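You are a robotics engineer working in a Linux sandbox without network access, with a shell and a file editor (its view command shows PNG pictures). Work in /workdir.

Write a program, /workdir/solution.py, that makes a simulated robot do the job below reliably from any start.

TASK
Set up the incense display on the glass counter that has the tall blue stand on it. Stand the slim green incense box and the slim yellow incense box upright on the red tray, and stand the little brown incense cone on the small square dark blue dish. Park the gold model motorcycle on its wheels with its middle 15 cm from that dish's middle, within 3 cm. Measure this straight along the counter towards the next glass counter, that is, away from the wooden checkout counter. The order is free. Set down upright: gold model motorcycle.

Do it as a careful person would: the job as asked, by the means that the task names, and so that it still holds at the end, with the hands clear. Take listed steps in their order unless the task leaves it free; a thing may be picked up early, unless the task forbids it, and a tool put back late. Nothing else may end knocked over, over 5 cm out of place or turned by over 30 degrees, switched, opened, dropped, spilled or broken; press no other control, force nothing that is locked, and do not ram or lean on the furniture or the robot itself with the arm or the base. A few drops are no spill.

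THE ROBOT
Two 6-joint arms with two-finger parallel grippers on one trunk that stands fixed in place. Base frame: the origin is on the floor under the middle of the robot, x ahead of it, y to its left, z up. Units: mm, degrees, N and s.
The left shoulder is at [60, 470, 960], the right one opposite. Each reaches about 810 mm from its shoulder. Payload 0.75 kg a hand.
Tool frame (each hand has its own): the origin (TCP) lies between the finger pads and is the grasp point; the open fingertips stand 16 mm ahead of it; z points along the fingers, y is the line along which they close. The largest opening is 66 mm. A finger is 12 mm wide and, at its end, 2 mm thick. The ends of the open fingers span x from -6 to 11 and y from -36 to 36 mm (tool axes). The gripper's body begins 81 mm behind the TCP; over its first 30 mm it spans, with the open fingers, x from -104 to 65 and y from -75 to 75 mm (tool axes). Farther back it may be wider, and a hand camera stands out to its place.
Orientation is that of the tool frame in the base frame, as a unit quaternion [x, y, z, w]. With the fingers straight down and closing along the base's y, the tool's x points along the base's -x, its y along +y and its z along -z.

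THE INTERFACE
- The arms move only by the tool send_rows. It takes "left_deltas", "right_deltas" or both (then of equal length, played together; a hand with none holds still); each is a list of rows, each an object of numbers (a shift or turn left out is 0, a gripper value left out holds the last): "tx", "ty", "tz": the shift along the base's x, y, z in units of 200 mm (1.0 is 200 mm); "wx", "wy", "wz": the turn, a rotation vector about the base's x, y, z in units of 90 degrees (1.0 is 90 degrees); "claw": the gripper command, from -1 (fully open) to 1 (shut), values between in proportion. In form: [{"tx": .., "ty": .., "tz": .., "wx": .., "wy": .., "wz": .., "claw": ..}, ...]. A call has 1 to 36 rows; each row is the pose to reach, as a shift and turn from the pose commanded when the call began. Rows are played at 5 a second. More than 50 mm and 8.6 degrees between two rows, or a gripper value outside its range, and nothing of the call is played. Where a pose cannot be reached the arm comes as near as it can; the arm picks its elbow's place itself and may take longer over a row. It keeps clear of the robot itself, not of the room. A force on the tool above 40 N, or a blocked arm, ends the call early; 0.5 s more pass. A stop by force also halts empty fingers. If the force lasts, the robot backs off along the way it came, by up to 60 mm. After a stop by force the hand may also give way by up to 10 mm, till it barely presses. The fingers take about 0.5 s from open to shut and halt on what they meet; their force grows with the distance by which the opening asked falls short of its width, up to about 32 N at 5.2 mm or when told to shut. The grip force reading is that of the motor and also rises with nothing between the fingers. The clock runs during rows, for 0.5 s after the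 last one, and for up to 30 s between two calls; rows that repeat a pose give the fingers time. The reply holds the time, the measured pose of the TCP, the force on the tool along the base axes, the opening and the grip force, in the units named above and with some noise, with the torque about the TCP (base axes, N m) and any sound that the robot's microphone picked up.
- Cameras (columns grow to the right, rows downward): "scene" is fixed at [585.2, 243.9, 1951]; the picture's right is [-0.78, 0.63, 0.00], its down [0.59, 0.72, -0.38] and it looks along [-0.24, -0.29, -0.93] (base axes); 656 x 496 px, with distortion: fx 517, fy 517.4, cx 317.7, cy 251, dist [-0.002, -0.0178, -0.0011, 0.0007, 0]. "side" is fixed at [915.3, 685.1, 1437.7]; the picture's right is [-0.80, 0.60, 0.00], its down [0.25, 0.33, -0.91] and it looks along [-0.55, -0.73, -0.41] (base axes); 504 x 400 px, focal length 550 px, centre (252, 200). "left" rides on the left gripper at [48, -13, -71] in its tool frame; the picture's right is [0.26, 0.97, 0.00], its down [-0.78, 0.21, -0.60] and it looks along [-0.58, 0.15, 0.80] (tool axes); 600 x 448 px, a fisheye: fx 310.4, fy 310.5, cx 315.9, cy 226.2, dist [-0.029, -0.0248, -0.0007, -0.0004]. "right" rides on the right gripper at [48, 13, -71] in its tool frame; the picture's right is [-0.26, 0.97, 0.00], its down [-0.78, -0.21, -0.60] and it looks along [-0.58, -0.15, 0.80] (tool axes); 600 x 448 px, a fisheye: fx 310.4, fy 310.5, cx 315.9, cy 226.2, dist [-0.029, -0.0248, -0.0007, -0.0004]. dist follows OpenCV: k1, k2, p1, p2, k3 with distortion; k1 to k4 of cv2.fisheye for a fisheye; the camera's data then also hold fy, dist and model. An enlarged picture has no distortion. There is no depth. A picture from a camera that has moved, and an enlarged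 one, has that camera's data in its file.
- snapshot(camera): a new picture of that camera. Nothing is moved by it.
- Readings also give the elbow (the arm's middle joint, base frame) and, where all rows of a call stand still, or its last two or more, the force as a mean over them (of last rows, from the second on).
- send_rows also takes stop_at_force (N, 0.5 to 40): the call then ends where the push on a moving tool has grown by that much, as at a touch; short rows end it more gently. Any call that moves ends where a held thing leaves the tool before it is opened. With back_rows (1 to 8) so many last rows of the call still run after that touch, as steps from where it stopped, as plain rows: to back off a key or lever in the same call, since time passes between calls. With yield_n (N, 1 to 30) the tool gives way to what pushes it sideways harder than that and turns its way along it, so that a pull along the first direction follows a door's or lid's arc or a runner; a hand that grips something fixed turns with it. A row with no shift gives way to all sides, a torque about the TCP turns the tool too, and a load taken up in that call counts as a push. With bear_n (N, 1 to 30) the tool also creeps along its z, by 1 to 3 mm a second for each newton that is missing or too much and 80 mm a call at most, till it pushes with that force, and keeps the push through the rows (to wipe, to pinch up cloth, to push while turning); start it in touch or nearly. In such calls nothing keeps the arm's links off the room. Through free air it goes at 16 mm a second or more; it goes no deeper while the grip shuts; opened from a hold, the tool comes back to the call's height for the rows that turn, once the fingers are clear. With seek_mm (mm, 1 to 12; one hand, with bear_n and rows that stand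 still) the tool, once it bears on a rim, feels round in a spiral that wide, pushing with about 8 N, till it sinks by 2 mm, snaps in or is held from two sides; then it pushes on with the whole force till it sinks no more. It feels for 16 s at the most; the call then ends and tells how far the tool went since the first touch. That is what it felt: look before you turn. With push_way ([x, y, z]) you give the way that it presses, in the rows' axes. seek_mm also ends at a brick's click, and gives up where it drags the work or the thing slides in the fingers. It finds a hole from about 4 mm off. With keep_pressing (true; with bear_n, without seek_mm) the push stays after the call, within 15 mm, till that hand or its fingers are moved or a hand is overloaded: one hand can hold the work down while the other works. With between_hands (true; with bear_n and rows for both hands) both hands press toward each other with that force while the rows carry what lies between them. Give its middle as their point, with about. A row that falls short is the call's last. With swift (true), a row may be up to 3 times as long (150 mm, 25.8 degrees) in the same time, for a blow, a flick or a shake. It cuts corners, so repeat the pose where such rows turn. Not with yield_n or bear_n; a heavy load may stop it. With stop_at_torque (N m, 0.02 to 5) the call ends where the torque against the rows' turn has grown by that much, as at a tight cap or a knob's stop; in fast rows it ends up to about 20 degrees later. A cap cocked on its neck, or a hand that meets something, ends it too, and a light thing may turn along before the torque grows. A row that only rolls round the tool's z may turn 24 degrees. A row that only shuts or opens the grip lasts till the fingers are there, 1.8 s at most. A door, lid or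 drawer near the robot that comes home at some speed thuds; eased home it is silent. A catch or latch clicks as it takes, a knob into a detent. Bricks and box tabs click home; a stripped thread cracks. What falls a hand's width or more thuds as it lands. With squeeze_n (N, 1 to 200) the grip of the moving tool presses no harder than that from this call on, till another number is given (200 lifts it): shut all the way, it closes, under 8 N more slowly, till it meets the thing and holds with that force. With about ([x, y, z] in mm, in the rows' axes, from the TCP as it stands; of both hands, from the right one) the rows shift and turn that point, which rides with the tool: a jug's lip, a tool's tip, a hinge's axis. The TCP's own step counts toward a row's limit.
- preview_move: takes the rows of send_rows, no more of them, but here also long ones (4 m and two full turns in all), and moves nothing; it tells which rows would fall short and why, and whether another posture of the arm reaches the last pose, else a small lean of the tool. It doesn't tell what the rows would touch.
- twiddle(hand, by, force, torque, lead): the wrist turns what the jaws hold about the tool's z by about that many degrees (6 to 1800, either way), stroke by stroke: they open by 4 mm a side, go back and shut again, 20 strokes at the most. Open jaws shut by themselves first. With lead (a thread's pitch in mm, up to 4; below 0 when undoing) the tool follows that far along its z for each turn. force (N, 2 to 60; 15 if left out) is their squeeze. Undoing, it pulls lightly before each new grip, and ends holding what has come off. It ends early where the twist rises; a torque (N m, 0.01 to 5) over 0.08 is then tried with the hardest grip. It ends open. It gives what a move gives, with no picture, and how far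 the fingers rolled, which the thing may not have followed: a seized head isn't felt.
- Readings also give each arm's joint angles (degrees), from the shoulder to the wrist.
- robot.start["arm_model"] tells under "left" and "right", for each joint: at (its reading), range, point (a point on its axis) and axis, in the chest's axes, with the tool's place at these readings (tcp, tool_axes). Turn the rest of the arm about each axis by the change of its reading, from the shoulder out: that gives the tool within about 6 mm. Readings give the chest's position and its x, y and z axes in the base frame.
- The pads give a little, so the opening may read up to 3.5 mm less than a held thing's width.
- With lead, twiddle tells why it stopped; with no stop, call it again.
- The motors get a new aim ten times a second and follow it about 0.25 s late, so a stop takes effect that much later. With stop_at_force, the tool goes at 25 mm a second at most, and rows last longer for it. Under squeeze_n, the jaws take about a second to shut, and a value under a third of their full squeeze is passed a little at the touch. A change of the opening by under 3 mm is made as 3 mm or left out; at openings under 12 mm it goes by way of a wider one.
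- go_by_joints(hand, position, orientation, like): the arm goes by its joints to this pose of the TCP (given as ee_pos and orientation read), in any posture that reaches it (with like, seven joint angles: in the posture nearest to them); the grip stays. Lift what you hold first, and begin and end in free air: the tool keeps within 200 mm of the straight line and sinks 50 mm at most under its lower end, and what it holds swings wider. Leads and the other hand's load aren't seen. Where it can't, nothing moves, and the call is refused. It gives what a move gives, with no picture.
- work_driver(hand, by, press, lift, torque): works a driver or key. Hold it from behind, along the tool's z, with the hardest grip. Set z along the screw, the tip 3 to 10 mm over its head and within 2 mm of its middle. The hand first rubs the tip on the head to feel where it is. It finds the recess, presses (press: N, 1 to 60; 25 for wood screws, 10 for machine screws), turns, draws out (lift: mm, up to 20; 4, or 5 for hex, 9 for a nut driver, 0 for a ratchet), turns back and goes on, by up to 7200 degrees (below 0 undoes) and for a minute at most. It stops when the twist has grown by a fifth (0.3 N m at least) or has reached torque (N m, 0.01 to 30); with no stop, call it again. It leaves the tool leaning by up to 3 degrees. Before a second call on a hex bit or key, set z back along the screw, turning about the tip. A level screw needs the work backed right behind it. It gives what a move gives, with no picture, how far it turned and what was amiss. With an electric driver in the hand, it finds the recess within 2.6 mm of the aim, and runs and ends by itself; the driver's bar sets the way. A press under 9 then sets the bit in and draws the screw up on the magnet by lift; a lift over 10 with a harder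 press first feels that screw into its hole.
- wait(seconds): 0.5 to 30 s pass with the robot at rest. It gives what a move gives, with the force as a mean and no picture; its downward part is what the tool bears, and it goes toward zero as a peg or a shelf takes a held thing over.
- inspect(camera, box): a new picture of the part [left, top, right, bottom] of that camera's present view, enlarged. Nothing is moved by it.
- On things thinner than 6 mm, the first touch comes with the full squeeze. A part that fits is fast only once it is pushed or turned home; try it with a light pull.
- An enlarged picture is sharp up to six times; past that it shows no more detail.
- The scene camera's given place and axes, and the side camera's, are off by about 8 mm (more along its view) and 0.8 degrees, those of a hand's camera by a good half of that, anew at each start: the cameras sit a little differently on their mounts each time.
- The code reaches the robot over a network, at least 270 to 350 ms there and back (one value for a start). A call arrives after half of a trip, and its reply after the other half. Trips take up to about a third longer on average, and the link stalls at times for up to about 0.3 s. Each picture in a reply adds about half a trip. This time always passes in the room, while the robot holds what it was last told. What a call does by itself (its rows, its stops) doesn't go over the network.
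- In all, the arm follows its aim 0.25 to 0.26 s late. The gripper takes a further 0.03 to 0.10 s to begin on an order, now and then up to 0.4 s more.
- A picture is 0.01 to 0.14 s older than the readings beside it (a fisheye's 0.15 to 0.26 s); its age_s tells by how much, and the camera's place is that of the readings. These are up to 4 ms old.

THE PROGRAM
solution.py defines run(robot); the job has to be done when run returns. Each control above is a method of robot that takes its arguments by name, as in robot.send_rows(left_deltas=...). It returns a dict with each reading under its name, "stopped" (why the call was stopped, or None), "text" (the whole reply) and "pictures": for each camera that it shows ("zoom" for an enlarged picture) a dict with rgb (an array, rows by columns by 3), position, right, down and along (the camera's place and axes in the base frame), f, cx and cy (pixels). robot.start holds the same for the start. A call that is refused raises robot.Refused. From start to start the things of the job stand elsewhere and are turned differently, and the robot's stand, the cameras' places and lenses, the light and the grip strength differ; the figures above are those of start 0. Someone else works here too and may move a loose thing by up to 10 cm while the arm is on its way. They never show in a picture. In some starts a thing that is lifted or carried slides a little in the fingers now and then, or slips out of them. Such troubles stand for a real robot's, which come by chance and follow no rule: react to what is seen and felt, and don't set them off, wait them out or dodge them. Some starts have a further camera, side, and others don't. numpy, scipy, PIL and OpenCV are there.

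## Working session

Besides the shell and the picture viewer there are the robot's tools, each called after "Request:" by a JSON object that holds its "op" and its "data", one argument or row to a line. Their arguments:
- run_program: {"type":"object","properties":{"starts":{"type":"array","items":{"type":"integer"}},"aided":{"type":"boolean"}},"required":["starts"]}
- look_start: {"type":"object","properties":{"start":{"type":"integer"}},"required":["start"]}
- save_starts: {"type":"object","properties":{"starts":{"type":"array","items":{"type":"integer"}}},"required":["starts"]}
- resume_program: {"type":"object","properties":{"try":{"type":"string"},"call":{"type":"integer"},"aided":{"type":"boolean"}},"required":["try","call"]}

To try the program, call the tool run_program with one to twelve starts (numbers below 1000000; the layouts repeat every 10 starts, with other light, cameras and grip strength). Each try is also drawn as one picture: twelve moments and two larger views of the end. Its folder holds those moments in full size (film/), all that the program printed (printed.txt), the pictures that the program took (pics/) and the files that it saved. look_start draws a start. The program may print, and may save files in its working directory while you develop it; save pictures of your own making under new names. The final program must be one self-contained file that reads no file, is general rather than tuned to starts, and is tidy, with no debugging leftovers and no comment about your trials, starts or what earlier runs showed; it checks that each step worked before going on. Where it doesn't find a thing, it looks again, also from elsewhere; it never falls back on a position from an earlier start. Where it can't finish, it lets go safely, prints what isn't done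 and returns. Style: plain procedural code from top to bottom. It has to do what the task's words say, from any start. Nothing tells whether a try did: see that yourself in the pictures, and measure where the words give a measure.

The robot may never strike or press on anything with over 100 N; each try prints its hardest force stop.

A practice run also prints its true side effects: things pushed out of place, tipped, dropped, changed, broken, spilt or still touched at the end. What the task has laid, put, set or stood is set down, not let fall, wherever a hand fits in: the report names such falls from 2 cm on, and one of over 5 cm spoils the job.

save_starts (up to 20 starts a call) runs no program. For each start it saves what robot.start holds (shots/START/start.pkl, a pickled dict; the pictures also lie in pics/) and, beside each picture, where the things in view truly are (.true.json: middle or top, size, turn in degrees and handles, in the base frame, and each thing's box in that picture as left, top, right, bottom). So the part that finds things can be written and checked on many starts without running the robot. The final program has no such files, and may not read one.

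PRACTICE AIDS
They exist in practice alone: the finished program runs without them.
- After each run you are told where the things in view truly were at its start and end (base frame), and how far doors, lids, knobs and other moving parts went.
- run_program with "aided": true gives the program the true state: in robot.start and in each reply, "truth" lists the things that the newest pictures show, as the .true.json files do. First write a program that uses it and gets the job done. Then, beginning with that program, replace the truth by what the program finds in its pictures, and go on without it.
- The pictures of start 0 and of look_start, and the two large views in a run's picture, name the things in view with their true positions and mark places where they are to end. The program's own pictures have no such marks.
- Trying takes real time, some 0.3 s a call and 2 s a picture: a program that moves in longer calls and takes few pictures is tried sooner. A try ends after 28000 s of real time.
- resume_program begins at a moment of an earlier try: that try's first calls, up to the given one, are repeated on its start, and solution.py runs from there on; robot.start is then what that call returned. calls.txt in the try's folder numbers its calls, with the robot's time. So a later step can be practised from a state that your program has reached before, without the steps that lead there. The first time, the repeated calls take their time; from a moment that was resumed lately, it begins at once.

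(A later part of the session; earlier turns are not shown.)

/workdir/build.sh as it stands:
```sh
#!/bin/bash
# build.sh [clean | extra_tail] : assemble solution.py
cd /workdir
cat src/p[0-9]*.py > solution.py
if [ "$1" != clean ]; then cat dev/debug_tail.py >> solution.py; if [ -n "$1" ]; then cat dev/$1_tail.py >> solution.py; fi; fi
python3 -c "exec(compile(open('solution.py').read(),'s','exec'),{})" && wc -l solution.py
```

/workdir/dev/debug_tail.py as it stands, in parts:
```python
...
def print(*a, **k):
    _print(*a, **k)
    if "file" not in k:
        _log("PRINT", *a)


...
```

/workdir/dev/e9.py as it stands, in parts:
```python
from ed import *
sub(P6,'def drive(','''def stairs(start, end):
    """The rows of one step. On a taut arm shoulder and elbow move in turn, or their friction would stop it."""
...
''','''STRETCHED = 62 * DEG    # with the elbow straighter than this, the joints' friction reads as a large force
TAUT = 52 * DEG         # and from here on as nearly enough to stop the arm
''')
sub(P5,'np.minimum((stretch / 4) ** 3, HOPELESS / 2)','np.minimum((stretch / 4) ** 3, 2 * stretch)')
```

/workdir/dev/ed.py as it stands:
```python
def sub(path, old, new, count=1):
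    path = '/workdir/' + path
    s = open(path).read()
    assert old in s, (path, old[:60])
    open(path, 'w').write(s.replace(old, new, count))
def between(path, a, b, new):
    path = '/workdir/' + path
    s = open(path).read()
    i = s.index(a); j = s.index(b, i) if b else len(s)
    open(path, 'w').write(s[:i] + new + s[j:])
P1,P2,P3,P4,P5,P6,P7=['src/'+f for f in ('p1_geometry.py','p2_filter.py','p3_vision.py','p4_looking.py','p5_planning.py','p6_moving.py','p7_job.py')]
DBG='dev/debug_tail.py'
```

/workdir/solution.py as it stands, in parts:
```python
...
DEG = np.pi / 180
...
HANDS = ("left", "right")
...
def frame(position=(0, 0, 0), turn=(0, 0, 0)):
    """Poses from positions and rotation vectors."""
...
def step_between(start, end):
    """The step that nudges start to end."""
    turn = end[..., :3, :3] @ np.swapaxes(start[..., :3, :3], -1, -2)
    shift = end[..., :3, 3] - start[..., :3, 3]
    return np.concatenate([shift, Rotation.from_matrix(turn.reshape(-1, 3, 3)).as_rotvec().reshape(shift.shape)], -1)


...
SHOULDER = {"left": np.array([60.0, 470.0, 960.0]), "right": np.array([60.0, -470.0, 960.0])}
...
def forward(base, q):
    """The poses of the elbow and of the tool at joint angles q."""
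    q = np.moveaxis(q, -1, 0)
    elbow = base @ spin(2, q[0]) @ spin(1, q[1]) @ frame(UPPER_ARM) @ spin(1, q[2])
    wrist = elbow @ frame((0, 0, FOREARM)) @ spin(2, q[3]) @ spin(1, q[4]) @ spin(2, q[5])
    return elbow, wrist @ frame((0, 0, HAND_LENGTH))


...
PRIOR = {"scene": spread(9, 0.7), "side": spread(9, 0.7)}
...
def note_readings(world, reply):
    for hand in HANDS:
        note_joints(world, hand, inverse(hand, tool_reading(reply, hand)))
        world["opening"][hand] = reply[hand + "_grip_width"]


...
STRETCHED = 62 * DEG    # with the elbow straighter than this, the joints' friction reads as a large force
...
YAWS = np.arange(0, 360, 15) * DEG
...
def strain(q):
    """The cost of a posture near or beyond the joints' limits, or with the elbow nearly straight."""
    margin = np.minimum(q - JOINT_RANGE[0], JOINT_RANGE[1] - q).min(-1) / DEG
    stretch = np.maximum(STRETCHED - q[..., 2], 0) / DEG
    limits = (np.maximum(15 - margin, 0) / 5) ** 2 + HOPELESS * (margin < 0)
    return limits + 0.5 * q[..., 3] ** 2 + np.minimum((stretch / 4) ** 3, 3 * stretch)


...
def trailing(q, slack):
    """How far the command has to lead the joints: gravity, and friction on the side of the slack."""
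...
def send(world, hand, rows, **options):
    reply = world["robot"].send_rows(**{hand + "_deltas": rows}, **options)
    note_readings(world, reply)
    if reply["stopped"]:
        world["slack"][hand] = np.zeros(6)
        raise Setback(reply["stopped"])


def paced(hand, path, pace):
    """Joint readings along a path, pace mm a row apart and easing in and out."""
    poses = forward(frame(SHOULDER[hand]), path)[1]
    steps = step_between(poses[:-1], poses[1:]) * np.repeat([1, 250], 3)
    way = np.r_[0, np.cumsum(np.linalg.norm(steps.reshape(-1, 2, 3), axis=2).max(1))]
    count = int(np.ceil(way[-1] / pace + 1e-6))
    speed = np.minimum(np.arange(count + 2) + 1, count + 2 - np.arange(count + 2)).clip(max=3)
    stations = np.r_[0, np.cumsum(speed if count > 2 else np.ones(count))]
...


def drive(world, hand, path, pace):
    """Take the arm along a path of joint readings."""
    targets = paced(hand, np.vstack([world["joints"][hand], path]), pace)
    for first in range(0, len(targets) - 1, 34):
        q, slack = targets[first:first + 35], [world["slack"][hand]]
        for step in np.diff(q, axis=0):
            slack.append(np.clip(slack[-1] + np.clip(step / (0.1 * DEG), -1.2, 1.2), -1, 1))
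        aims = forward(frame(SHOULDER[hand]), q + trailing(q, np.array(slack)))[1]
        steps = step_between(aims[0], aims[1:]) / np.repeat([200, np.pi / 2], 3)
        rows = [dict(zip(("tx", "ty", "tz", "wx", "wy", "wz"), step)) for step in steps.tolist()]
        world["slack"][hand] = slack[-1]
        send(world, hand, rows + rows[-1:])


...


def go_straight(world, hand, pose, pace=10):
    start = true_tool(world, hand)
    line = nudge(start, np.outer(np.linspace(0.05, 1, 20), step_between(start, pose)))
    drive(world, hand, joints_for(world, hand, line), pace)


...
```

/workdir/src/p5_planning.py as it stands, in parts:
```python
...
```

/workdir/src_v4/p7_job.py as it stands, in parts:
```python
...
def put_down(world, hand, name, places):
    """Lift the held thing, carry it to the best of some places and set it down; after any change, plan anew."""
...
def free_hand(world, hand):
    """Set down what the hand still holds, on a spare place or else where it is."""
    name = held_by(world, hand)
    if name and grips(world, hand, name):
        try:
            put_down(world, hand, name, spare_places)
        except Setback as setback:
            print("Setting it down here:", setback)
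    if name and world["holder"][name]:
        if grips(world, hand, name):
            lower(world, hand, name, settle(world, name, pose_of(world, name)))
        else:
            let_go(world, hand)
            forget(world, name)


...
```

Request:
{"op": "run_program", "data": {
  "starts": [26,16],
  "aided": true
}}

```text
start 26: the program ran to its end; ended at 110 s after 33 calls; force stops 1, the hardest at 40 N; side effects: none; picture: runs/015_start26/film.png
truly, at the start (base frame, mm): incense box middle [412.0, -374.0, 1005.0], turned -42.0 degrees; rolling tray top [701.0, -269.0, 939.0], turned 160.0 degrees; incense box middle [494.0, -264.0, 1005.0], turned -84.0 degrees; incense cone middle [517.0, -23.0, 951.0], turned 72.0 degrees; incense dish top [510.0, -102.0, 939.0], turned -180.0 degrees; gold motorcycle ornament middle [567.0, 113.0, 980.0], turned -180.0 degrees; far case glass top top [545.0, -335.0, 935.0], turned 90.0 degrees; lighter carton middle [400.0, 700.0, 1065.0], turned 110.0 degrees; incense dish middle [510.0, -102.0, 939.0], turned -180.0 degrees; glass taster middle [582.0, 579.0, 1034.0], turned 100.0 degrees; glass taster middle [577.0, 605.0, 1034.0], turned 100.0 degrees; rolling paper box middle [531.0, 280.0, 1000.0], turned 92.0 degrees; glass taster middle [573.0, 632.0, 1034.0], turned 100.0 degrees; glass taster middle [568.0, 658.0, 1034.0], turned 100.0 degrees; rolling paper box middle [531.0, 280.0, 974.0], turned 90.0 degrees; glass taster middle [612.0, 584.0, 1034.0], turned 100.0 degrees
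truly, at the end (base frame, mm): incense box middle [412.0, -374.0, 1005.0], turned -42.0 degrees; rolling tray top [701.0, -269.0, 939.0], turned 160.0 degrees; incense box middle [494.0, -264.0, 1005.0], turned -84.0 degrees; incense cone middle [517.0, -23.0, 951.0], turned 72.0 degrees; incense dish top [510.0, -102.0, 939.0], turned -180.0 degrees; gold motorcycle ornament middle [567.0, 113.0, 980.0], turned -180.0 degrees; far case glass top top [545.0, -335.0, 935.0], turned 90.0 degrees; incense dish middle [510.0, -102.0, 939.0], turned -180.0 degrees; rolling tray middle [701.0, -269.0, 944.0], turned 160.0 degrees; lighter carton middle [400.0, 700.0, 1065.0], turned 110.0 degrees; ashtray middle [545.0, -136.0, 729.0], turned 88.0 degrees; herb grinder middle [583.0, -224.0, 735.0], turned 96.0 degrees; herb grinder middle [571.0, -49.0, 735.0], turned 90.0 degrees; herb grinder middle [563.0, 19.0, 735.0], turned 94.0 degrees; glass pipe middle [406.0, -111.0, 729.0], turned 89.0 degrees; rolling paper box middle [531.0, 280.0, 1000.0], turned 92.0 degrees
[ 539.2 -134.5 1114.2] [35.  39.3 31.  -0.  64.7  0. ]
47 out ok [ 0.1  1.7 -8.6] [38.5 31.2] [(35, 10), (35, 1), (35, 13), (4, 14)]
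     exactly [0.7 1.9 3.5] [(9, 33), (9, 24), (5, 27), (5, 4), (5, 2)]
47 down STOP stopped in row 12 (right hand): the force on the tool passed its limit [38.8 33.4] [(35, 24)]
47 up ok [ 0.6  0.1 -2.3] [39.7 29.8] [(17, 7)]
     exactly [-0.4 -0.5  2.1] [(9, 27)]
47 side ok [-0.1  1.  -3.8] [39.7 29.7] [(21, 27)]
     exactly [-1.4  0.1 -5.6] [(5, 26), (5, 4), (5, 16), (9, 29), (5, 28)]
47 in ok [ 1.  -0.4  5.8] [17.2 68.4] [(35, 11), (35, 23), (15, 27)]
     exactly [1.3 0.2 3.2] [(2, 8), (2, 9), (2, 22), (2, 13), (2, 19)]
0 out ok [-3.3  0.4 -2. ] [40.5 28.6] [(10, 35)]
0 down ok [ 1.4 -2.   0.8] [35.  46.9] [(18, 36)]
0 up ok [ 0.7  0.1 -2.2] [39.9 29.4] [(9, 37)]
0 side ok [-2.4 -0.3  4.7] [40.  30.6] [(6, 29)]
0 in ok [ 2.5  0.1 -3.3] [16.5 68.2] [(10, 26)]

start 16: the program ran to its end; ended at 171 s after 35 calls; force stops 1, the hardest at 40 N; side effects: none; picture: runs/015_start16/film.png
truly, at the start (base frame, mm): incense box middle [412.0, -374.0, 1005.0], turned -42.0 degrees; rolling tray top [701.0, -269.0, 939.0], turned 160.0 degrees; incense box middle [494.0, -264.0, 1005.0], turned -84.0 degrees; incense cone middle [517.0, -23.0, 951.0], turned 72.0 degrees; incense dish top [510.0, -102.0, 939.0], turned -180.0 degrees; gold motorcycle ornament middle [567.0, 113.0, 980.0], turned -180.0 degrees; far case glass top top [545.0, -335.0, 935.0], turned 90.0 degrees; incense dish middle [510.0, -102.0, 939.0], turned -180.0 degrees; rolling paper box middle [531.0, 280.0, 1000.0], turned 92.0 degrees; rolling paper box middle [531.0, 280.0, 974.0], turned 90.0 degrees; rolling paper box middle [531.0, 280.0, 948.0], turned 84.0 degrees; pouch pack middle [511.0, -568.0, 1147.0], turned 90.0 degrees; glass pipe middle [404.0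, 80.0, 729.0], turned 89.0 degrees; glass pipe middle [416.0, -206.0, 729.0], turned 89.0 degrees; glass pipe middle [411.0, -15.0, 729.0], turned 86.0 degrees; glass pipe middle [412.0, -302.0, 729.0], turned 87.0 degrees
truly, at the end (base frame, mm): incense box middle [412.0, -374.0, 1005.0], turned -42.0 degrees; rolling tray top [701.0, -269.0, 939.0], turned 160.0 degrees; incense box middle [494.0, -264.0, 1005.0], turned -84.0 degrees; incense cone middle [517.0, -23.0, 951.0], turned 72.0 degrees; incense dish top [510.0, -102.0, 939.0], turned -180.0 degrees; gold motorcycle ornament middle [567.0, 113.0, 980.0], turned -180.0 degrees; far case glass top top [545.0, -335.0, 935.0], turned 90.0 degrees; incense dish middle [510.0, -102.0, 939.0], turned -180.0 degrees; rolling tray middle [701.0, -269.0, 944.0], turned 160.0 degrees; lighter carton middle [400.0, 700.0, 1065.0], turned 110.0 degrees; ashtray middle [545.0, -136.0, 729.0], turned 88.0 degrees; herb grinder middle [571.0, -49.0, 735.0], turned 90.0 degrees; herb grinder middle [583.0, -224.0, 735.0], turned 96.0 degrees; herb grinder middle [563.0, 19.0, 735.0], turned 94.0 degrees; glass pipe middle [406.0, -111.0, 729.0], turned 89.0 degrees; glass pipe middle [548.0, -287.0, 729.0], turned 95.0 degrees
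[ 539.2 -134.5 1114.2] [35.  39.3 31.  -0.  64.7  0. ]
47 out ok [-2.2  0.5  6.6] [39.6 31.7] [(35, 28), (35, 2), (35, 16), (4, 9)]
     exactly [ 1.2 -0.3 -0.5] [(5, 20), (9, 38), (9, 21), (9, 28), (5, 3)]
47 down ok [ 0.2 -0.3 -1.5] [34.9 46.7] [(35, 8), (35, 16), (29, 23)]
     exactly [ 1.5  0.5 -1.1] [(5, 20)]
47 up ok [-1.6  0.1  0.6] [39.7 30.5] [(35, 13), (35, 21), (5, 6)]
     exactly [ 0.9  1.2 -1.7] [(5, 35), (9, 5), (5, 27)]
47 side ok [-0.6  0.2 -3.7] [39.6 30. ] [(25, 26)]
     exactly [ 2.3  0.5 -0.4] [(5, 31)]
47 in STOP stopped in row 23 (right hand): the force on the tool passed its limit [37.1 35.2] [(35, 6)]
0 out ok [-0.5 -3.2  9.9] [40.5 30.3] [(6, 37)]
0 down ok [-1.1  0.6  0.9] [35.6 45.5] [(14, 37)]
0 up ok [ 0.6  1.1 -0.2] [38.6 32.3] [(9, 37)]
0 side ok [-0.9  0.4 -1. ] [40.1 29.3] [(7, 36)]
0 in ok [ 0.8 -1.4  1.3] [16.9 68.5] [(10, 26)]
```

```bash
cd /workdir/dev && cat > e10.py <<'EOF'
from ed import *
between(P6,'def stairs(','def go_straight(','''def paced(hand, path, pace):
    """Joint readings along a path, pace mm a row apart and easing in and out."""
    poses = forward(frame(SHOULDER[hand]), path)[1]
    steps = step_between(poses[:-1], poses[1:]) * np.repeat([1, 250], 3)
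    way = np.r_[0, np.cumsum(np.linalg.norm(steps.reshape(-1, 2, 3), axis=2).max(1))]
    count = int(np.ceil(way[-1] / pace + 1e-6))
    speed = np.minimum(np.arange(count + 2) + 1, count + 2 - np.arange(count + 2)).clip(max=3)
    stations = np.r_[0, np.cumsum(speed if count > 2 else np.ones(count))]
    return np.stack([np.interp(stations / stations[-1] * way[-1], way, column) for column in path.T], 1)


def drive(world, hand, path, pace):
    """Take the arm along a path of joint readings."""
    targets = paced(hand, np.vstack([world["joints"][hand], path]), pace)
    for first in range(0, len(targets) - 1, 34):
        q, slack = targets[first:first + 35], [world["slack"][hand]]
        for step in np.diff(q, axis=0):
            slack.append(np.clip(slack[-1] + np.clip(step / (0.1 * DEG), -1.2, 1.2), -1, 1))
        aims = forward(frame(SHOULDER[hand]), q + trailing(q, np.array(slack)))[1]
        steps = step_between(aims[0], aims[1:]) / np.repeat([200, np.pi / 2], 3)
        rows = [dict(zip(("tx", "ty", "tz", "wx", "wy", "wz"), step)) for step in steps.tolist()]
        world["slack"][hand] = slack[-1]
        send(world, hand, rows + rows[-1:])


def bend_elbow(world, hand):
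    """Bring a taut arm up and in by two moves in which the frictions of shoulder and elbow offset each other."""
    for shoulder, elbow in ((-6, -1), (1, 8)):
        turns = np.array([0, shoulder, elbow, 0, -shoulder - elbow, 0]) * DEG
        drive(world, hand, world["joints"][hand] + turns, 6)


''')
sub(P5,'TAUT = 52 * DEG         # and from here on as nearly enough to stop the arm','TAUT = 44 * DEG         # and from here on it may stop the arm')
sub(P5,'np.minimum((stretch / 4) ** 3, 2 * stretch)','np.minimum((stretch / 4) ** 3, 3 * stretch)')
EOF
python3 e10.py; cd ..; cat > dev/bend_tail.py <<'EOF'


def run(robot):
    np.set_printoptions(precision=1, suppress=True, linewidth=200)
    deviation = np.concatenate(list(PRIOR.values()))
    world = {"robot": robot, "error": np.zeros(len(deviation)), "covariance": np.diag(deviation ** 2), "joints": {}, "opening": {},
             "slack": {hand: np.zeros(6) for hand in HANDS}}
    note_readings(world, robot.start)
    hand = "right"
    def spy(world, hand, rows, **o):
        r = robot.send_rows(**{hand + "_deltas": rows}, **o)
        note_readings(world, r)
        print(len(rows), "F %.0f" % np.linalg.norm(r[hand + "_wrist_force"]), r[hand + "_ee_pos"], world["joints"][hand] / DEG, (r["stopped"] or "")[:40])
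        if r["stopped"]:
            world["slack"][hand] = np.zeros(6)
    globals()["send"] = spy
    print(robot.start["right_ee_pos"], robot.start["right_wrist_force"], world["joints"][hand] / DEG)
    for _ in range(3):
        bend_elbow(world, hand)
EOF
cat src/p[0-9]*.py dev/bend_tail.py > solution.py; python3 -c "import solution"
```

```text
(no output)
```

Request:
{"op": "resume_program", "data": {
  "try": "013_start26",
  "call": 98,
  "aided": true
}}

```text
start 26: the program ran to its end; ended at 165 s after 6 calls; force stops 3, the hardest at 40 N; side effects: incense box is still touched; picture: runs/016_start26/film.png
truly, at the start (base frame, mm): incense box middle [412.0, -374.0, 1005.0], turned -42.0 degrees; rolling tray top [701.0, -269.0, 939.0], turned 160.0 degrees; incense box middle [494.0, -264.0, 1005.0], turned -84.0 degrees; incense cone middle [517.0, -23.0, 951.0], turned 72.0 degrees; incense dish top [510.0, -102.0, 939.0], turned -180.0 degrees; gold motorcycle ornament middle [567.0, 113.0, 980.0], turned -180.0 degrees; far case glass top top [545.0, -335.0, 935.0], turned 90.0 degrees; lighter carton middle [400.0, 700.0, 1065.0], turned 110.0 degrees; incense dish middle [510.0, -102.0, 939.0], turned -180.0 degrees; glass taster middle [582.0, 579.0, 1034.0], turned 100.0 degrees; glass taster middle [577.0, 605.0, 1034.0], turned 100.0 degrees; rolling paper box middle [531.0, 280.0, 1000.0], turned 92.0 degrees; glass taster middle [573.0, 632.0, 1034.0], turned 100.0 degrees; glass taster middle [568.0, 658.0, 1034.0], turned 100.0 degrees; rolling paper box middle [531.0, 280.0, 974.0], turned 90.0 degrees; glass taster middle [612.0, 584.0, 1034.0], turned 100.0 degrees
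truly, at the end (base frame, mm): incense box middle [684.0, -319.0, 1040.0], turned 15.0 degrees; rolling tray top [701.0, -269.0, 939.0], turned 160.0 degrees; incense box middle [494.0, -264.0, 1005.0], turned -84.0 degrees; incense cone middle [517.0, -23.0, 951.0], turned 72.0 degrees; incense dish top [510.0, -102.0, 939.0], turned -180.0 degrees; gold motorcycle ornament middle [567.0, 113.0, 980.0], turned -180.0 degrees; far case glass top top [545.0, -335.0, 935.0], turned 90.0 degrees; rolling tray middle [701.0, -269.0, 944.0], turned 160.0 degrees; pouch pack middle [644.0, -568.0, 977.0], turned 90.0 degrees; pouch pack middle [577.0, -568.0, 1062.0], turned 90.0 degrees; incense dish middle [510.0, -102.0, 939.0], turned -180.0 degrees; pouch pack middle [643.0, -626.0, 977.0], turned 90.0 degrees; herb grinder middle [583.0, -224.0, 735.0], turned 96.0 degrees; ashtray middle [557.0, -370.0, 729.0], turned 87.0 degrees; lighter carton middle [400.0, 700.0, 1065.0], turned 110.0 degrees; glass pipe middle [548.0, -287.0, 729.0], turned 95.0 degrees
[730.0, -302.2, 1039.1] [-26.1, -6.2, -10.2] [14.3 43.2 39.2 -0.9 51.3 -0.7]
15 F 13 [706.2, -307.6, 1093.9] [14.3 37.9 38.1 -0.8 58.  -0.8] 
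12 F 6 [715.8, -306.0, 1046.2] [14.3 38.5 46.3 -0.9 49.2 -0.8] 
14 F 18 [690.3, -312.0, 1105.8] [14.3 32.6 45.3 -0.9 55.7 -0.8] 
12 F 9 [698.5, -310.3, 1055.4] [14.2 33.2 53.9 -0.9 46.7 -0.6] 
14 F 12 [672.6, -316.6, 1109.9] [14.2 28.  51.7 -0.7 54.7 -0.9] 
12 F 10 [680.2, -315.2, 1062.3] [14.2 28.4 60.6 -0.9 44.9 -0.7]
```

```bash
cd /workdir/dev && cat > e11.py <<'EOF'
from ed import *
sub(P7,'''        try:
            put_down(world, hand, name, spare_places)''','''        try:
            for _ in range(3):
                if world["joints"][hand][2] < TAUT:
                    bend_elbow(world, hand)
            put_down(world, hand, name, spare_places)''')
EOF
python3 e11.py; cd ..; ./build.sh; cat dev/summ.py; df -h /workdir | tail -1; du -sh runs
```

```text
1685 solution.py
"""summ.py NNN : one block per run with the notable events"""
import sys,re,os
sys.path.insert(0,'/workdir/dev')
for run in sorted([d for d in os.listdir('/workdir/runs') if d[:3] in sys.argv[1:]],key=lambda d:(d[:3],int(d[9:]))):
    print('==',run); target=''; first=True
    for l in open(f'/workdir/runs/{run}/log.txt'):
        t=re.sub(r' +',' ',l.strip()); p=t.split(' '); t=' '.join([p[0]]+p[2:])
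        if 'study' in t: cam=p[-1]
        if 'PLAN' in t: first=False; target=re.search(r'(left|right) (.*) hold',t); target=target.group(2) if target else 'zzz'
        if any(k in t for k in('STOP','TEXT','Error')) or 'search' in t and (not first or 'False' in t and 'stand' not in t) or 'FINGERS' in t and float(p[4])<.85: print(' ',t[:150])
        elif ('unclear' in t or 'missing' in t) and not first and (target in t or cam=='scene'): print(' ',cam,t[:110])
/dev/vda        252G  5.7G   76G   8% /
3.5G	runs
```

Request:
{"op": "run_program", "data": {
  "starts": [46,34,37,33,29,30,31,28],
  "aided": true
}}

```text
start 46: the program ran to its end; ended at 348 s after 214 calls; force stops 0; side effects: none; picture: runs/017_start46/film.png
truly, at the start (base frame, mm): incense box middle [412.0, -374.0, 1005.0], turned -42.0 degrees; rolling tray top [701.0, -269.0, 939.0], turned 160.0 degrees; incense box middle [494.0, -264.0, 1005.0], turned -84.0 degrees; incense cone middle [517.0, -23.0, 951.0], turned 72.0 degrees; incense dish top [510.0, -102.0, 939.0], turned -180.0 degrees; gold motorcycle ornament middle [567.0, 113.0, 980.0], turned -180.0 degrees; far case glass top top [545.0, -335.0, 935.0], turned 90.0 degrees; lighter carton middle [400.0, 700.0, 1065.0], turned 110.0 degrees; incense dish middle [510.0, -102.0, 939.0], turned -180.0 degrees; glass taster middle [582.0, 579.0, 1034.0], turned 100.0 degrees; glass taster middle [577.0, 605.0, 1034.0], turned 100.0 degrees; rolling paper box middle [531.0, 280.0, 1000.0], turned 92.0 degrees; glass taster middle [573.0, 632.0, 1034.0], turned 100.0 degrees; glass taster middle [568.0, 658.0, 1034.0], turned 100.0 degrees; rolling paper box middle [531.0, 280.0, 974.0], turned 90.0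 degrees; glass taster middle [612.0, 584.0, 1034.0], turned 100.0 degrees
truly, at the end (base frame, mm): incense box middle [713.0, -292.0, 1009.0], turned 31.0 degrees; rolling tray top [702.0, -269.0, 939.0], turned 160.0 degrees; incense box middle [640.0, -245.0, 1009.0], turned -61.0 degrees; incense cone middle [508.0, -103.0, 955.0], turned 41.0 degrees; incense dish top [510.0, -102.0, 939.0], turned 180.0 degrees; gold motorcycle ornament middle [514.0, 48.0, 980.0], turned 165.0 degrees; far case glass top top [545.0, -335.0, 935.0], turned 90.0 degrees; blue counter display middle [540.0, -620.0, 1110.0], turned 90.0 degrees; pouch pack middle [511.0, -568.0, 1147.0], turned 90.0 degrees; lighter carton middle [400.0, 700.0, 1065.0], turned 110.0 degrees; pouch pack middle [512.0, -626.0, 1147.0], turned 90.0 degrees; rolling paper box middle [531.0, 280.0, 1000.0], turned 92.0 degrees; pouch pack middle [511.0, -684.0, 1147.0], turned 90.0 degrees; rolling paper box middle [531.0, 280.0, 974.0], turned 90.0 degrees; pouch pack middle [577.0, -568.0, 1062.0], turned 90.0 degrees; rolling paper box middle [531.0, 280.0, 948.0], turned 84.0 degrees
Trying again: the cone isn't where it was
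The display is set up.
calls 214, robot time 347, cpu 44

start 34: the program ran to its end; ended at 335 s after 204 calls; force stops 0; side effects: none; picture: runs/017_start34/film.png
truly, at the start (base frame, mm): incense box middle [313.0, -125.0, 1005.0], turned -14.0 degrees; rolling tray top [581.0, -51.0, 939.0], turned -83.0 degrees; incense box middle [323.0, 43.0, 1005.0], turned 175.0 degrees; incense cone middle [386.0, 162.0, 951.0], turned -93.0 degrees; incense dish top [549.0, 164.0, 939.0], turned 180.0 degrees; gold motorcycle ornament middle [442.0, 292.0, 980.0], turned 180.0 degrees; far case glass top top [545.0, -35.0, 935.0], turned 90.0 degrees; pouch pack middle [511.0, -268.0, 1147.0], turned 90.0 degrees; incense dish middle [549.0, 164.0, 939.0], turned 180.0 degrees; blue counter display middle [540.0, -320.0, 1110.0], turned 90.0 degrees; pouch pack middle [512.0, -326.0, 1147.0], turned 90.0 degrees; rolling tray middle [581.0, -51.0, 944.0], turned -83.0 degrees; pouch pack middle [577.0, -268.0, 1062.0], turned 90.0 degrees; pouch pack middle [511.0, -385.0, 1147.0], turned 90.0 degrees; pouch pack middle [577.0, -326.0, 1062.0], turned 90.0 degrees; glass pipe middle [406.0, 189.0, 729.0], turned 89.0 degrees
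truly, at the end (base frame, mm): incense box middle [532.0, 7.0, 1009.0], turned 30.0 degrees; rolling tray top [581.0, -51.0, 939.0], turned -83.0 degrees; incense box middle [570.0, -118.0, 1009.0], turned 90.0 degrees; incense cone middle [549.0, 166.0, 955.0], turned -97.0 degrees; incense dish top [549.0, 164.0, 939.0], turned 180.0 degrees; gold motorcycle ornament middle [551.0, 313.0, 980.0], turned -180.0 degrees; far case glass top top [545.0, -35.0, 935.0], turned 90.0 degrees; cone carton middle [360.0, -600.0, 1107.0], turned 92.0 degrees; cone carton middle [360.0, -600.0, 992.0], turned 92.0 degrees; blue counter display middle [540.0, -320.0, 1110.0], turned 90.0 degrees; rolling paper box middle [420.0, 580.0, 1000.0], turned 92.0 degrees; pouch pack middle [511.0, -385.0, 1147.0], turned 90.0 degrees; rolling paper box middle [420.0, 580.0, 974.0], turned 90.0 degrees; pouch pack middle [512.0, -326.0, 1147.0], turned 90.0 degrees; rolling paper box middle [420.0, 580.0, 948.0], turned 84.0 degrees; pouch pack middle [511.0, -268.0, 1147.0], turned 90.0 degrees
Trying again: the cone isn't where it was
Trying again: moved: cone
The display is set up.
calls 204, robot time 334, cpu 43

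start 37: the program ran to its end; ended at 316 s after 207 calls; force stops 0; side effects: none; picture: runs/017_start37/film.png
truly, at the start (base frame, mm): incense box middle [423.0, -231.0, 1005.0], turned -28.0 degrees; rolling tray top [633.0, -75.0, 939.0], turned -92.0 degrees; incense box middle [298.0, -49.0, 1005.0], turned -97.0 degrees; incense cone middle [289.0, 144.0, 951.0], turned -52.0 degrees; incense dish top [599.0, 152.0, 939.0], turned -180.0 degrees; gold motorcycle ornament middle [338.0, 230.0, 980.0], turned -180.0 degrees; far case glass top top [545.0, -135.0, 935.0], turned 90.0 degrees; pouch pack middle [511.0, -368.0, 1147.0], turned 90.0 degrees; rolling paper box middle [380.0, 528.0, 1000.0], turned 92.0 degrees; incense dish middle [599.0, 152.0, 939.0], turned -180.0 degrees; rolling paper box middle [380.0, 528.0, 974.0], turned 90.0 degrees; blue counter display middle [540.0, -420.0, 1110.0], turned 90.0 degrees; rolling tray middle [633.0, -75.0, 944.0], turned -92.0 degrees; rolling paper box middle [380.0, 528.0, 948.0], turned 84.0 degrees; glass pipe middle [412.0, -102.0, 729.0], turned 87.0 degrees; pouch pack middle [512.0, -426.0, 1147.0], turned 90.0 degrees
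truly, at the end (base frame, mm): incense box middle [591.0, -160.0, 1009.0], turned 24.0 degrees; rolling tray top [633.0, -75.0, 939.0], turned -92.0 degrees; incense box middle [615.0, -54.0, 1009.0], turned -45.0 degrees; incense cone middle [597.0, 152.0, 955.0], turned -109.0 degrees; incense dish top [599.0, 152.0, 939.0], turned -180.0 degrees; gold motorcycle ornament middle [601.0, 301.0, 980.0], turned -180.0 degrees; far case glass top top [545.0, -135.0, 935.0], turned 90.0 degrees; rolling paper box middle [380.0, 528.0, 1000.0], turned 92.0 degrees; rolling paper box middle [380.0, 528.0, 974.0], turned 90.0 degrees; blue counter display middle [540.0, -420.0, 1110.0], turned 90.0 degrees; rolling paper box middle [380.0, 528.0, 948.0], turned 84.0 degrees; cone carton middle [360.0, -700.0, 1107.0], turned 92.0 degrees; pouch pack middle [512.0, -426.0, 1147.0], turned 90.0 degrees; pouch pack middle [511.0, -484.0, 1147.0], turned 90.0 degrees; pouch pack middle [511.0, -368.0, 1147.0], turned 90.0 degrees; cone carton middle [360.0, -700.0, 992.0], turned 92.0 degrees
The display is set up.
calls 207, robot time 316, cpu 39

start 33: the program ran to its end; ended at 304 s after 189 calls; force stops 0; side effects: incense cone tipped; picture: runs/017_start33/film.png
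truly, at the start (base frame, mm): incense box middle [384.0, -152.0, 1005.0], turned 59.0 degrees; rolling tray top [699.0, -127.0, 939.0], turned 157.0 degrees; incense box middle [364.0, 40.0, 1005.0], turned 27.0 degrees; incense cone middle [553.0, 90.0, 951.0], turned 152.0 degrees; incense dish top [636.0, 131.0, 939.0], turned 180.0 degrees; gold motorcycle ornament middle [446.0, 305.0, 980.0], turned 180.0 degrees; far case glass top top [595.0, -185.0, 935.0], turned 90.0 degrees; rolling paper box middle [430.0, 501.0, 1000.0], turned 92.0 degrees; pouch pack middle [561.0, -418.0, 1147.0], turned 90.0 degrees; incense dish middle [636.0, 131.0, 939.0], turned 180.0 degrees; rolling paper box middle [430.0, 501.0, 974.0], turned 90.0 degrees; glass pipe middle [466.0, -57.0, 729.0], turned 89.0 degrees; glass pipe middle [462.0, -152.0, 729.0], turned 87.0 degrees
truly, at the end (base frame, mm): incense box middle [664.0, -161.0, 1009.0], turned 119.0 degrees; rolling tray top [699.0, -128.0, 939.0], turned 158.0 degrees; incense box middle [618.0, -95.0, 1009.0], turned 15.0 degrees; incense cone middle [652.0, 150.0, 947.0], turned -54.0 degrees; incense dish top [636.0, 131.0, 939.0], turned 180.0 degrees; gold motorcycle ornament middle [635.0, 278.0, 980.0], turned 166.0 degrees; far case glass top top [595.0, -185.0, 935.0], turned 90.0 degrees; rolling paper box middle [430.0, 501.0, 1000.0], turned 92.0 degrees; rolling paper box middle [430.0, 501.0, 974.0], turned 90.0 degrees; rolling paper box middle [430.0, 501.0, 948.0], turned 84.0 degrees; blue counter display middle [590.0, -470.0, 1110.0], turned 90.0 degrees; pouch pack middle [561.0, -418.0, 1147.0], turned 90.0 degrees; pouch pack middle [562.0, -476.0, 1147.0], turned 90.0 degrees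; cone carton middle [410.0, -750.0, 1107.0], turned 92.0 degrees; cone carton middle [410.0, -750.0, 992.0], turned 92.0 degrees
The yellow box has slid in the fingers.
Trying again: stopped in row 6 (left hand): the held thing left the tool; the commanded pose is now the measured one
Not in place: cone
calls 189, robot time 303, cpu 37

start 29: the program ran to its end; ended at 343 s after 198 calls; force stops 0; side effects: none; picture: runs/017_start29/film.png
truly, at the start (base frame, mm): incense box middle [465.0, -256.0, 1005.0], turned -27.0 degrees; rolling tray top [653.0, -174.0, 939.0], turned 169.0 degrees; incense box middle [424.0, -80.0, 1005.0], turned 12.0 degrees; incense cone middle [391.0, 105.0, 951.0], turned -57.0 degrees; incense dish top [553.0, 132.0, 939.0], turned -180.0 degrees; gold motorcycle ornament middle [431.0, 317.0, 980.0], turned -180.0 degrees; far case glass top top [545.0, -135.0, 935.0], turned 90.0 degrees; incense dish middle [553.0, 132.0, 939.0], turned -180.0 degrees; pouch pack middle [511.0, -368.0, 1147.0], turned 90.0 degrees; blue counter display middle [540.0, -420.0, 1110.0], turned 90.0 degrees; pouch pack middle [512.0, -426.0, 1147.0], turned 90.0 degrees; pouch pack middle [577.0, -368.0, 1062.0], turned 90.0 degrees; glass pipe middle [412.0, -102.0, 729.0], turned 87.0 degrees; rolling tray middle [653.0, -174.0, 944.0], turned 169.0 degrees; glass pipe middle [416.0, -6.0, 729.0], turned 89.0 degrees; glass pipe middle [406.0, -197.0, 729.0], turned 90.0 degrees
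truly, at the end (base frame, mm): incense box middle [558.0, -198.0, 1009.0], turned -15.0 degrees; rolling tray top [653.0, -174.0, 939.0], turned 169.0 degrees; incense box middle [618.0, -125.0, 1009.0], turned 0.0 degrees; incense cone middle [552.0, 131.0, 955.0], turned -41.0 degrees; incense dish top [553.0, 132.0, 939.0], turned 180.0 degrees; gold motorcycle ornament middle [553.0, 280.0, 980.0], turned -180.0 degrees; far case glass top top [545.0, -135.0, 935.0], turned 90.0 degrees; blue counter display middle [540.0, -420.0, 1110.0], turned 90.0 degrees; cone carton middle [360.0, -700.0, 1107.0], turned 92.0 degrees; pouch pack middle [512.0, -426.0, 1147.0], turned 90.0 degrees; pouch pack middle [511.0, -368.0, 1147.0], turned 90.0 degrees; pouch pack middle [511.0, -484.0, 1147.0], turned 90.0 degrees; rolling paper box middle [483.0, 480.0, 1000.0], turned 92.0 degrees; rolling paper box middle [483.0, 480.0, 974.0], turned 90.0 degrees; cone carton middle [360.0, -700.0, 992.0], turned 92.0 degrees; rolling paper box middle [483.0, 480.0, 948.0], turned 84.0 degrees
Trying again: stopped in row 6 (left hand): the held thing left the tool; the commanded pose is now the measured one
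The display is set up.
calls 198, robot time 341, cpu 43

start 30: the program ran to its end; ended at 307 s after 192 calls; force stops 0; side effects: none; picture: runs/017_start30/film.png
truly, at the start (base frame, mm): incense box middle [339.0, -208.0, 1005.0], turned 29.0 degrees; rolling tray top [646.0, -81.0, 939.0], turned 77.0 degrees; incense box middle [346.0, -37.0, 1005.0], turned 131.0 degrees; incense cone middle [360.0, 167.0, 951.0], turned 28.0 degrees; incense dish top [526.0, 130.0, 939.0], turned 180.0 degrees; gold motorcycle ornament middle [394.0, 281.0, 980.0], turned 180.0 degrees; far case glass top top [595.0, -185.0, 935.0], turned 90.0 degrees; incense dish middle [526.0, 130.0, 939.0], turned 180.0 degrees; rolling paper box middle [430.0, 514.0, 1000.0], turned 92.0 degrees; rolling paper box middle [430.0, 514.0, 974.0], turned 90.0 degrees; rolling tray middle [646.0, -81.0, 944.0], turned 77.0 degrees; rolling paper box middle [430.0, 514.0, 948.0], turned 84.0 degrees; pouch pack middle [561.0, -418.0, 1147.0], turned 90.0 degrees; glass pipe middle [461.0, 134.0, 729.0], turned 86.0 degrees; glass pipe middle [454.0, 230.0, 729.0], turned 89.0 degrees; glass pipe middle [466.0, -57.0, 729.0], turned 89.0 degrees
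truly, at the end (base frame, mm): incense box middle [628.0, -73.0, 1009.0], turned 45.0 degrees; rolling tray top [649.0, -79.0, 939.0], turned 77.0 degrees; incense box middle [586.0, -154.0, 1009.0], turned 120.0 degrees; incense cone middle [525.0, 131.0, 955.0], turned -3.0 degrees; incense dish top [526.0, 130.0, 939.0], turned 180.0 degrees; gold motorcycle ornament middle [529.0, 279.0, 980.0], turned 180.0 degrees; far case glass top top [595.0, -185.0, 935.0], turned 90.0 degrees; rolling paper box middle [430.0, 514.0, 1000.0], turned 92.0 degrees; rolling paper box middle [430.0, 514.0, 974.0], turned 90.0 degrees; rolling paper box middle [430.0, 514.0, 948.0], turned 84.0 degrees; blue counter display middle [590.0, -470.0, 1110.0], turned 90.0 degrees; pouch pack middle [561.0, -418.0, 1147.0], turned 90.0 degrees; pouch pack middle [562.0, -476.0, 1147.0], turned 90.0 degrees; pouch pack middle [561.0, -535.0, 1147.0], turned 90.0 degrees; cone carton middle [410.0, -750.0, 1107.0], turned 92.0 degrees; cone carton middle [410.0, -750.0, 992.0], turned 92.0 degrees
The display is set up.
calls 192, robot time 306, cpu 40

start 31: the program ran to its end; ended at 285 s after 172 calls; force stops 0; side effects: none; picture: runs/017_start31/film.png
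truly, at the start (base frame, mm): incense box middle [365.0, -213.0, 1005.0], turned 30.0 degrees; rolling tray top [576.0, -97.0, 939.0], turned 86.0 degrees; incense box middle [434.0, -40.0, 1005.0], turned 162.0 degrees; incense cone middle [378.0, -42.0, 951.0], turned -11.0 degrees; incense dish top [467.0, 86.0, 939.0], turned 180.0 degrees; gold motorcycle ornament middle [384.0, 212.0, 980.0], turned 180.0 degrees; far case glass top top [595.0, -85.0, 935.0], turned 90.0 degrees; incense dish middle [467.0, 86.0, 939.0], turned 180.0 degrees; rolling tray middle [576.0, -97.0, 944.0], turned 86.0 degrees; pouch pack middle [561.0, -318.0, 1147.0], turned 90.0 degrees; blue counter display middle [590.0, -370.0, 1110.0], turned 90.0 degrees; pouch pack middle [562.0, -376.0, 1147.0], turned 90.0 degrees; rolling paper box middle [430.0, 474.0, 1000.0], turned 92.0 degrees; pouch pack middle [627.0, -318.0, 1062.0], turned 90.0 degrees; rolling paper box middle [430.0, 474.0, 974.0], turned 90.0 degrees; glass pipe middle [456.0, 139.0, 729.0], turned 89.0 degrees
truly, at the end (base frame, mm): incense box middle [595.0, -163.0, 1009.0], turned 0.0 degrees; rolling tray top [579.0, -97.0, 939.0], turned 87.0 degrees; incense box middle [536.0, -95.0, 1009.0], turned 105.0 degrees; incense cone middle [466.0, 86.0, 955.0], turned 44.0 degrees; incense dish top [468.0, 86.0, 939.0], turned 180.0 degrees; gold motorcycle ornament middle [470.0, 236.0, 980.0], turned 180.0 degrees; far case glass top top [595.0, -85.0, 935.0], turned 90.0 degrees; rolling paper box middle [430.0, 474.0, 1000.0], turned 92.0 degrees; rolling paper box middle [430.0, 474.0, 974.0], turned 90.0 degrees; cone carton middle [410.0, -650.0, 1107.0], turned 92.0 degrees; rolling paper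 box middle [430.0, 474.0, 948.0], turned 84.0 degrees; blue counter display middle [590.0, -370.0, 1110.0], turned 90.0 degrees; cone carton middle [410.0, -650.0, 992.0], turned 92.0 degrees; pouch pack middle [561.0, -435.0, 1147.0], turned 90.0 degrees; pouch pack middle [562.0, -376.0, 1147.0], turned 90.0 degrees; pouch pack middle [561.0, -318.0, 1147.0], turned 90.0 degrees
The display is set up.
calls 172, robot time 285, cpu 36

start 28: the program ran to its end; ended at 314 s after 198 calls; force stops 0; side effects: none; picture: runs/017_start28/film.png
truly, at the start (base frame, mm): incense box middle [369.0, -225.0, 1005.0], turned 158.0 degrees; rolling tray top [548.0, -79.0, 939.0], turned -121.0 degrees; incense box middle [293.0, 67.0, 1005.0], turned 58.0 degrees; incense cone middle [350.0, 242.0, 951.0], turned -144.0 degrees; incense dish top [549.0, 151.0, 939.0], turned -180.0 degrees; gold motorcycle ornament middle [406.0, 397.0, 980.0], turned -180.0 degrees; far case glass top top [545.0, -135.0, 935.0], turned 90.0 degrees; blue counter display middle [540.0, -420.0, 1110.0], turned 90.0 degrees; pouch pack middle [512.0, -426.0, 1147.0], turned 90.0 degrees; pouch pack middle [511.0, -368.0, 1147.0], turned 90.0 degrees; pouch pack middle [511.0, -484.0, 1147.0], turned 90.0 degrees; pouch pack middle [577.0, -426.0, 1062.0], turned 90.0 degrees; cone carton middle [360.0, -700.0, 1107.0], turned 92.0 degrees; pouch pack middle [577.0, -368.0, 1062.0], turned 90.0 degrees; pouch pack middle [579.0, -484.0, 1062.0], turned 90.0 degrees; rolling paper box middle [380.0, 554.0, 1000.0], turned 92.0 degrees
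truly, at the end (base frame, mm): incense box middle [467.0, -132.0, 1009.0], turned -135.0 degrees; rolling tray top [549.0, -79.0, 939.0], turned -121.0 degrees; incense box middle [554.0, -109.0, 1009.0], turned 29.0 degrees; incense cone middle [548.0, 150.0, 955.0], turned -134.0 degrees; incense dish top [550.0, 151.0, 939.0], turned 180.0 degrees; gold motorcycle ornament middle [554.0, 300.0, 980.0], turned 180.0 degrees; far case glass top top [545.0, -135.0, 935.0], turned 90.0 degrees; rolling paper box middle [380.0, 554.0, 1000.0], turned 92.0 degrees; blue counter display middle [540.0, -420.0, 1110.0], turned 90.0 degrees; rolling paper box middle [380.0, 554.0, 974.0], turned 90.0 degrees; rolling paper box middle [380.0, 554.0, 948.0], turned 84.0 degrees; cone carton middle [360.0, -700.0, 1107.0], turned 92.0 degrees; pouch pack middle [512.0, -426.0, 1147.0], turned 90.0 degrees; pouch pack middle [511.0, -484.0, 1147.0], turned 90.0 degrees; pouch pack middle [511.0, -368.0, 1147.0], turned 90.0 degrees; cone carton middle [360.0, -700.0, 992.0], turned 92.0 degrees
The green box has slid in the fingers.
The display is set up.
calls 198, robot time 314, cpu 41
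```

```bash
cd /workdir && python3 dev/summ.py 017 | cut -c1-170 | head -90; grep -n "PLAN\|PRINT\|cost\|seat cone\|STOP" runs/017_start33/log.txt | cut -c1-200
```

```text
== 017_start28
== 017_start29
  45 STOPPED stopped in row 6 (left hand): the held thing left the tool; the commanded pose is now the measured one
  50 search scene cone False
  53 search scene cone True [489.3 87.3 935. ] e[-3.7 -2.7 0. ] y0 t0/0
  scene 197 cone missing m0.32 v1.00 c0.28 e[-1.8 -0.2 0. ] y0 t0/0
  198 search scene cone True [549.3 130.4 939. ] e[-2.7 -0.6 0. ] y0 t0/0
== 017_start30
== 017_start31
  scene 23 stand unclear m0.41 v0.63 c0.47 e[-1.3 0.9 -0. ] y-90 t0/0
  scene 26 stand unclear m0.40 v0.64 c0.47 e[-1.2 1.3 -0. ] y-90 t0/0
  scene 29 stand unclear m0.44 v0.64 c0.47 e[-1.4 1.4 -0. ] y-90 t0/0
  scene 34 stand unclear m0.44 v0.64 c0.47 e[-1.5 1.4 -0. ] y-90 t0/0
  scene 37 stand unclear m0.46 v0.64 c0.64 e[-1.4 1.4 -0. ] y-90 t0/0
  scene 40 stand unclear m0.42 v0.64 c0.47 e[-1.1 1.4 -0. ] y-90 t0/0
  scene 43 stand unclear m0.42 v0.64 c0.48 e[-0.9 1.3 -0. ] y-90 t0/0
  scene 46 stand unclear m0.37 v0.57 c0.48 e[-1.1 1.3 -0. ] y-90 t0/0
  scene 49 stand unclear m0.39 v0.51 c0.51 e[-1.2 1.3 -0. ] y-90 t0/0
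  scene 52 stand unclear m0.28 v0.48 c0.53 e[-1.4 1.3 -0. ] y-90 t0/0
  scene 55 stand unclear m0.22 v0.46 c0.49 e[-1.5 1.3 -0. ] y-90 t0/0
  scene 58 stand unclear m0.26 v0.47 c0.53 e[-1.6 1.3 -0. ] y-90 t0/0
  scene 64 stand unclear m0.38 v0.64 c0.59 e[-1.9 1.6 -0. ] y-90 t0/0
  scene 67 stand unclear m0.34 v0.58 c0.60 e[-1.8 1.6 -0. ] y-90 t0/0
  scene 70 stand unclear m0.39 v0.63 c0.60 e[-1.9 1.4 -0. ] y-90 t0/0
  scene 73 stand unclear m0.40 v0.64 c0.59
  scene 78 stand unclear m0.42 v0.64 c0.60 e[-1.9 1.4 -0. ] y-90 t0/0
  scene 81 stand unclear m0.42 v0.64 c0.60 e[-1.8 1.5 -0. ] y-90 t0/0
  scene 84 stand unclear m0.38 v0.64 c0.59 e[-1.9 1.5 -0. ] y-90 t0/0
  scene 87 stand unclear m0.35 v0.64 c0.57 e[-1.9 1.5 -0. ] y-90 t0/0
  scene 90 stand unclear m0.33 v0.64 c0.52 e[-1.9 1.5 -0. ] y-90 t0/0
  scene 93 stand unclear m0.29 v0.64 c0.54 e[-1.9 1.5 -0. ] y-90 t0/0
  scene 99 stand unclear m0.37 v0.64 c0.59 e[-1.8 1.7 -0. ] y-90 t0/0
  scene 103 stand unclear m0.37 v0.64 c0.60 e[-2.2 1.4 0. ] y-90 t0/0
  scene 106 stand unclear m0.35 v0.64 c0.59 e[-2.1 1.4 0. ] y-90 t0/0
  scene 109 stand unclear m0.37 v0.64 c0.59
  scene 114 stand unclear m0.37 v0.64 c0.59
  scene 117 stand unclear m0.37 v0.64 c0.59
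  scene 120 stand unclear m0.37 v0.64 c0.60
  scene 123 stand unclear m0.38 v0.64 c0.59
  scene 126 stand unclear m0.38 v0.64 c0.59
  scene 129 stand unclear m0.37 v0.64 c0.59
  scene 132 stand unclear m0.38 v0.64 c0.59
  scene 139 stand unclear m0.37 v0.64 c0.59 e[-2. 1.4 0. ] y-90 t0/0
  scene 142 stand unclear m0.38 v0.64 c0.59 e[-2. 1.4 0. ] y-90 t0/0
  scene 145 stand unclear m0.37 v0.64 c0.59 e[-2. 1.4 0. ] y-90 t0/0
  scene 148 stand unclear m0.38 v0.64 c0.59
  scene 154 stand unclear m0.38 v0.64 c0.60
  scene 157 stand unclear m0.37 v0.64 c0.59
  scene 160 stand unclear m0.35 v0.64 c0.59
  scene 163 stand unclear m0.38 v0.64 c0.59
  scene 166 stand unclear m0.37 v0.64 c0.59
  scene 172 stand unclear m0.38 v0.64 c0.59 e[-2.1 1.4 0. ] y-90 t0/0
== 017_start33
  140 STOPPED stopped in row 6 (left hand): the held thing left the tool; the commanded pose is now the measured one
  145 search scene cone True [640.4 146.5 947.3] e[ 1.8 4.5 -3. ] y0 t102/92
== 017_start34
  left 123 cone missing m0.00 v1.00 c0.00 e[-37. -28.1 0.4] y0 t0/0
  123 search left cone True [422.7 194.5 943.3] e[ 12.3 1.3 -11. ] y0 t102/0
  scene 130 cone unclear m0.54 v1.00 c0.46 e[ 12.6 1.2 -11. ] y0 t102/0
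  131 search scene cone True [429.6 195.1 935. ] e[3.6 3.1 0. ] y0 t0/0
== 017_start37
  right 75 yellow box unclear m0.85 v0.89 c0.99 e[ 0.9 -2.5 0. ] y1 t0/0
  75 search right yellow box True [ 414.7 -234.7 934.5] e[-8.2 -3.7 -0.5] y-18 t0/0
== 017_start46
  scene 26 stand unclear m0.47 v0.56 c0.84 e[-2.4 -2. 0. ] y-90 t0/0
  scene 29 stand unclear m0.49 v0.56 c0.84 e[-1.8 -2.1 0. ] y-90 t0/0
  scene 52 stand unclear m0.46 v0.35 c0.78 e[-2.5 -1.9 -0.1] y-90 t0/0
  scene 55 stand unclear m0.43 v0.35 c0.76 e[-2.5 -1.8 -0.1] y-90 t0/0
  scene 91 stand unclear m0.49 v0.46 c0.84 e[-3.2 -1.8 -0.1] y-90 t0/0
  scene 108 stand unclear m0.49 v0.48 c0.84
  scene 111 stand unclear m0.52 v0.41 c0.83
  scene 114 stand unclear m0.52 v0.36 c0.83
  scene 117 stand unclear m0.35 v0.38 c0.83
  right 129 cone missing m0.00 v1.00 c0.00 e[71.9 30.9 0.5] y0 t0/0
  129 search right cone False [513. -23.1 935.5] e[71.9 30.9 0.5] y0 t0/0
  133 search scene cone True [435.9 -53.8 935. ] e[-5.1 0.2 0. ] y0 t0/0
  scene 185 cone missing m0.51 v1.00 c0.28 e[-3.8 0.3 -0. ] y0 t0/0
  186 search scene cone True [ 503.8 -102.8 939. ] e[-4.2 0.2 -0. ] y0 t0/0
  scene 189 cone missing m0.37 v1.00 c0.26 e[-4.3 0.2 -0. ] y0 t0/0
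  190 search scene cone True [ 503.5 -102.9 939. ] e[-4.5 0.1 0. ] y0 t0/0
  scene 193 cone missing m0.28 v1.00 c0.22 e[-4.5 0. 0. ] y0 t0/0
  193 search scene cone False [ 503.5 -103. 939. ] e[-4.5 0. 0. ] y0 t0/0
  197 search scene cone False
  200 search scene cone False
  205 search scene cone False
  211 search scene cone False
  214 search scene cone True [ 502.8 -103.2 939. ] e[-5.3 -0.2 0. ] y0 t0/0
48:  20   33.5     cost green box goals 8.9 right
49:  20   33.5     cost yellow box goals 8.6 right
50:  20   33.5     cost cone goals 4.1 left
51:  20   33.5     cost motorcycle goals 8.2 left
52:  20   33.5 PLAN right yellow box hold [ 0.  -0.9 -0.5] goals
103:  33   59.4 PRINT The yellow box has slid in the fingers.
232:  70  113.1     cost green box goals 6.0 right
233:  70  113.1     cost cone goals 4.0 left
234:  70  113.1     cost motorcycle goals 7.8 left
235:  70  113.1 PLAN right green box hold [ 0.9 -0.  -0.5] goals
428: 118  188.5     cost cone goals 3.9 left
429: 118  188.5     cost motorcycle goals 8.0 left
430: 118  188.5 PLAN left cone hold [ 0.6 -0.4 -0.7] goals
480: 132  213.2   seat cone [0. 0. 0. 0. 0. 0.] w12.5 low 34 e[-0.3  3.8  1.9] y0 t0/0
491: 135  216.8   seat cone [0. 0. 0. 0. 0. 0.] w12.5 low 38 e[-0.1  3.4  1.7] y0 t0/0
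503: 138  220.2   seat cone [0. 0. 0. 0. 0. 0.] w12.5 low 37 e[0.4 3.3 1.7] y0 t0/1
515: 140  223.9    STOPPED stopped in row 6 (left hand): the held thing left the tool; the commanded pose is now the measured one
516: 140  223.9 PRINT Trying again: stopped in row 6 (left hand): the held thing left the tool; the commanded pose is now the measured one
541: 147  239.0     cost cone goals inf None
542: 147  239.0     cost motorcycle goals 6.3 left
543: 147  239.0 PLAN left motorcycle hold [ 0.5 -0.  -0.9] goals
692: 189  303.4     cost cone goals inf None
693: 189  303.4     cost cone spare_places inf None
694: 189  303.4     cost cone turning_places inf None
695: 189  303.4 PLAN
696: 189  303.4 PRINT Not in place: cone
697: 189  303.4 PRINT calls 189, robot time 303, cpu 37
```

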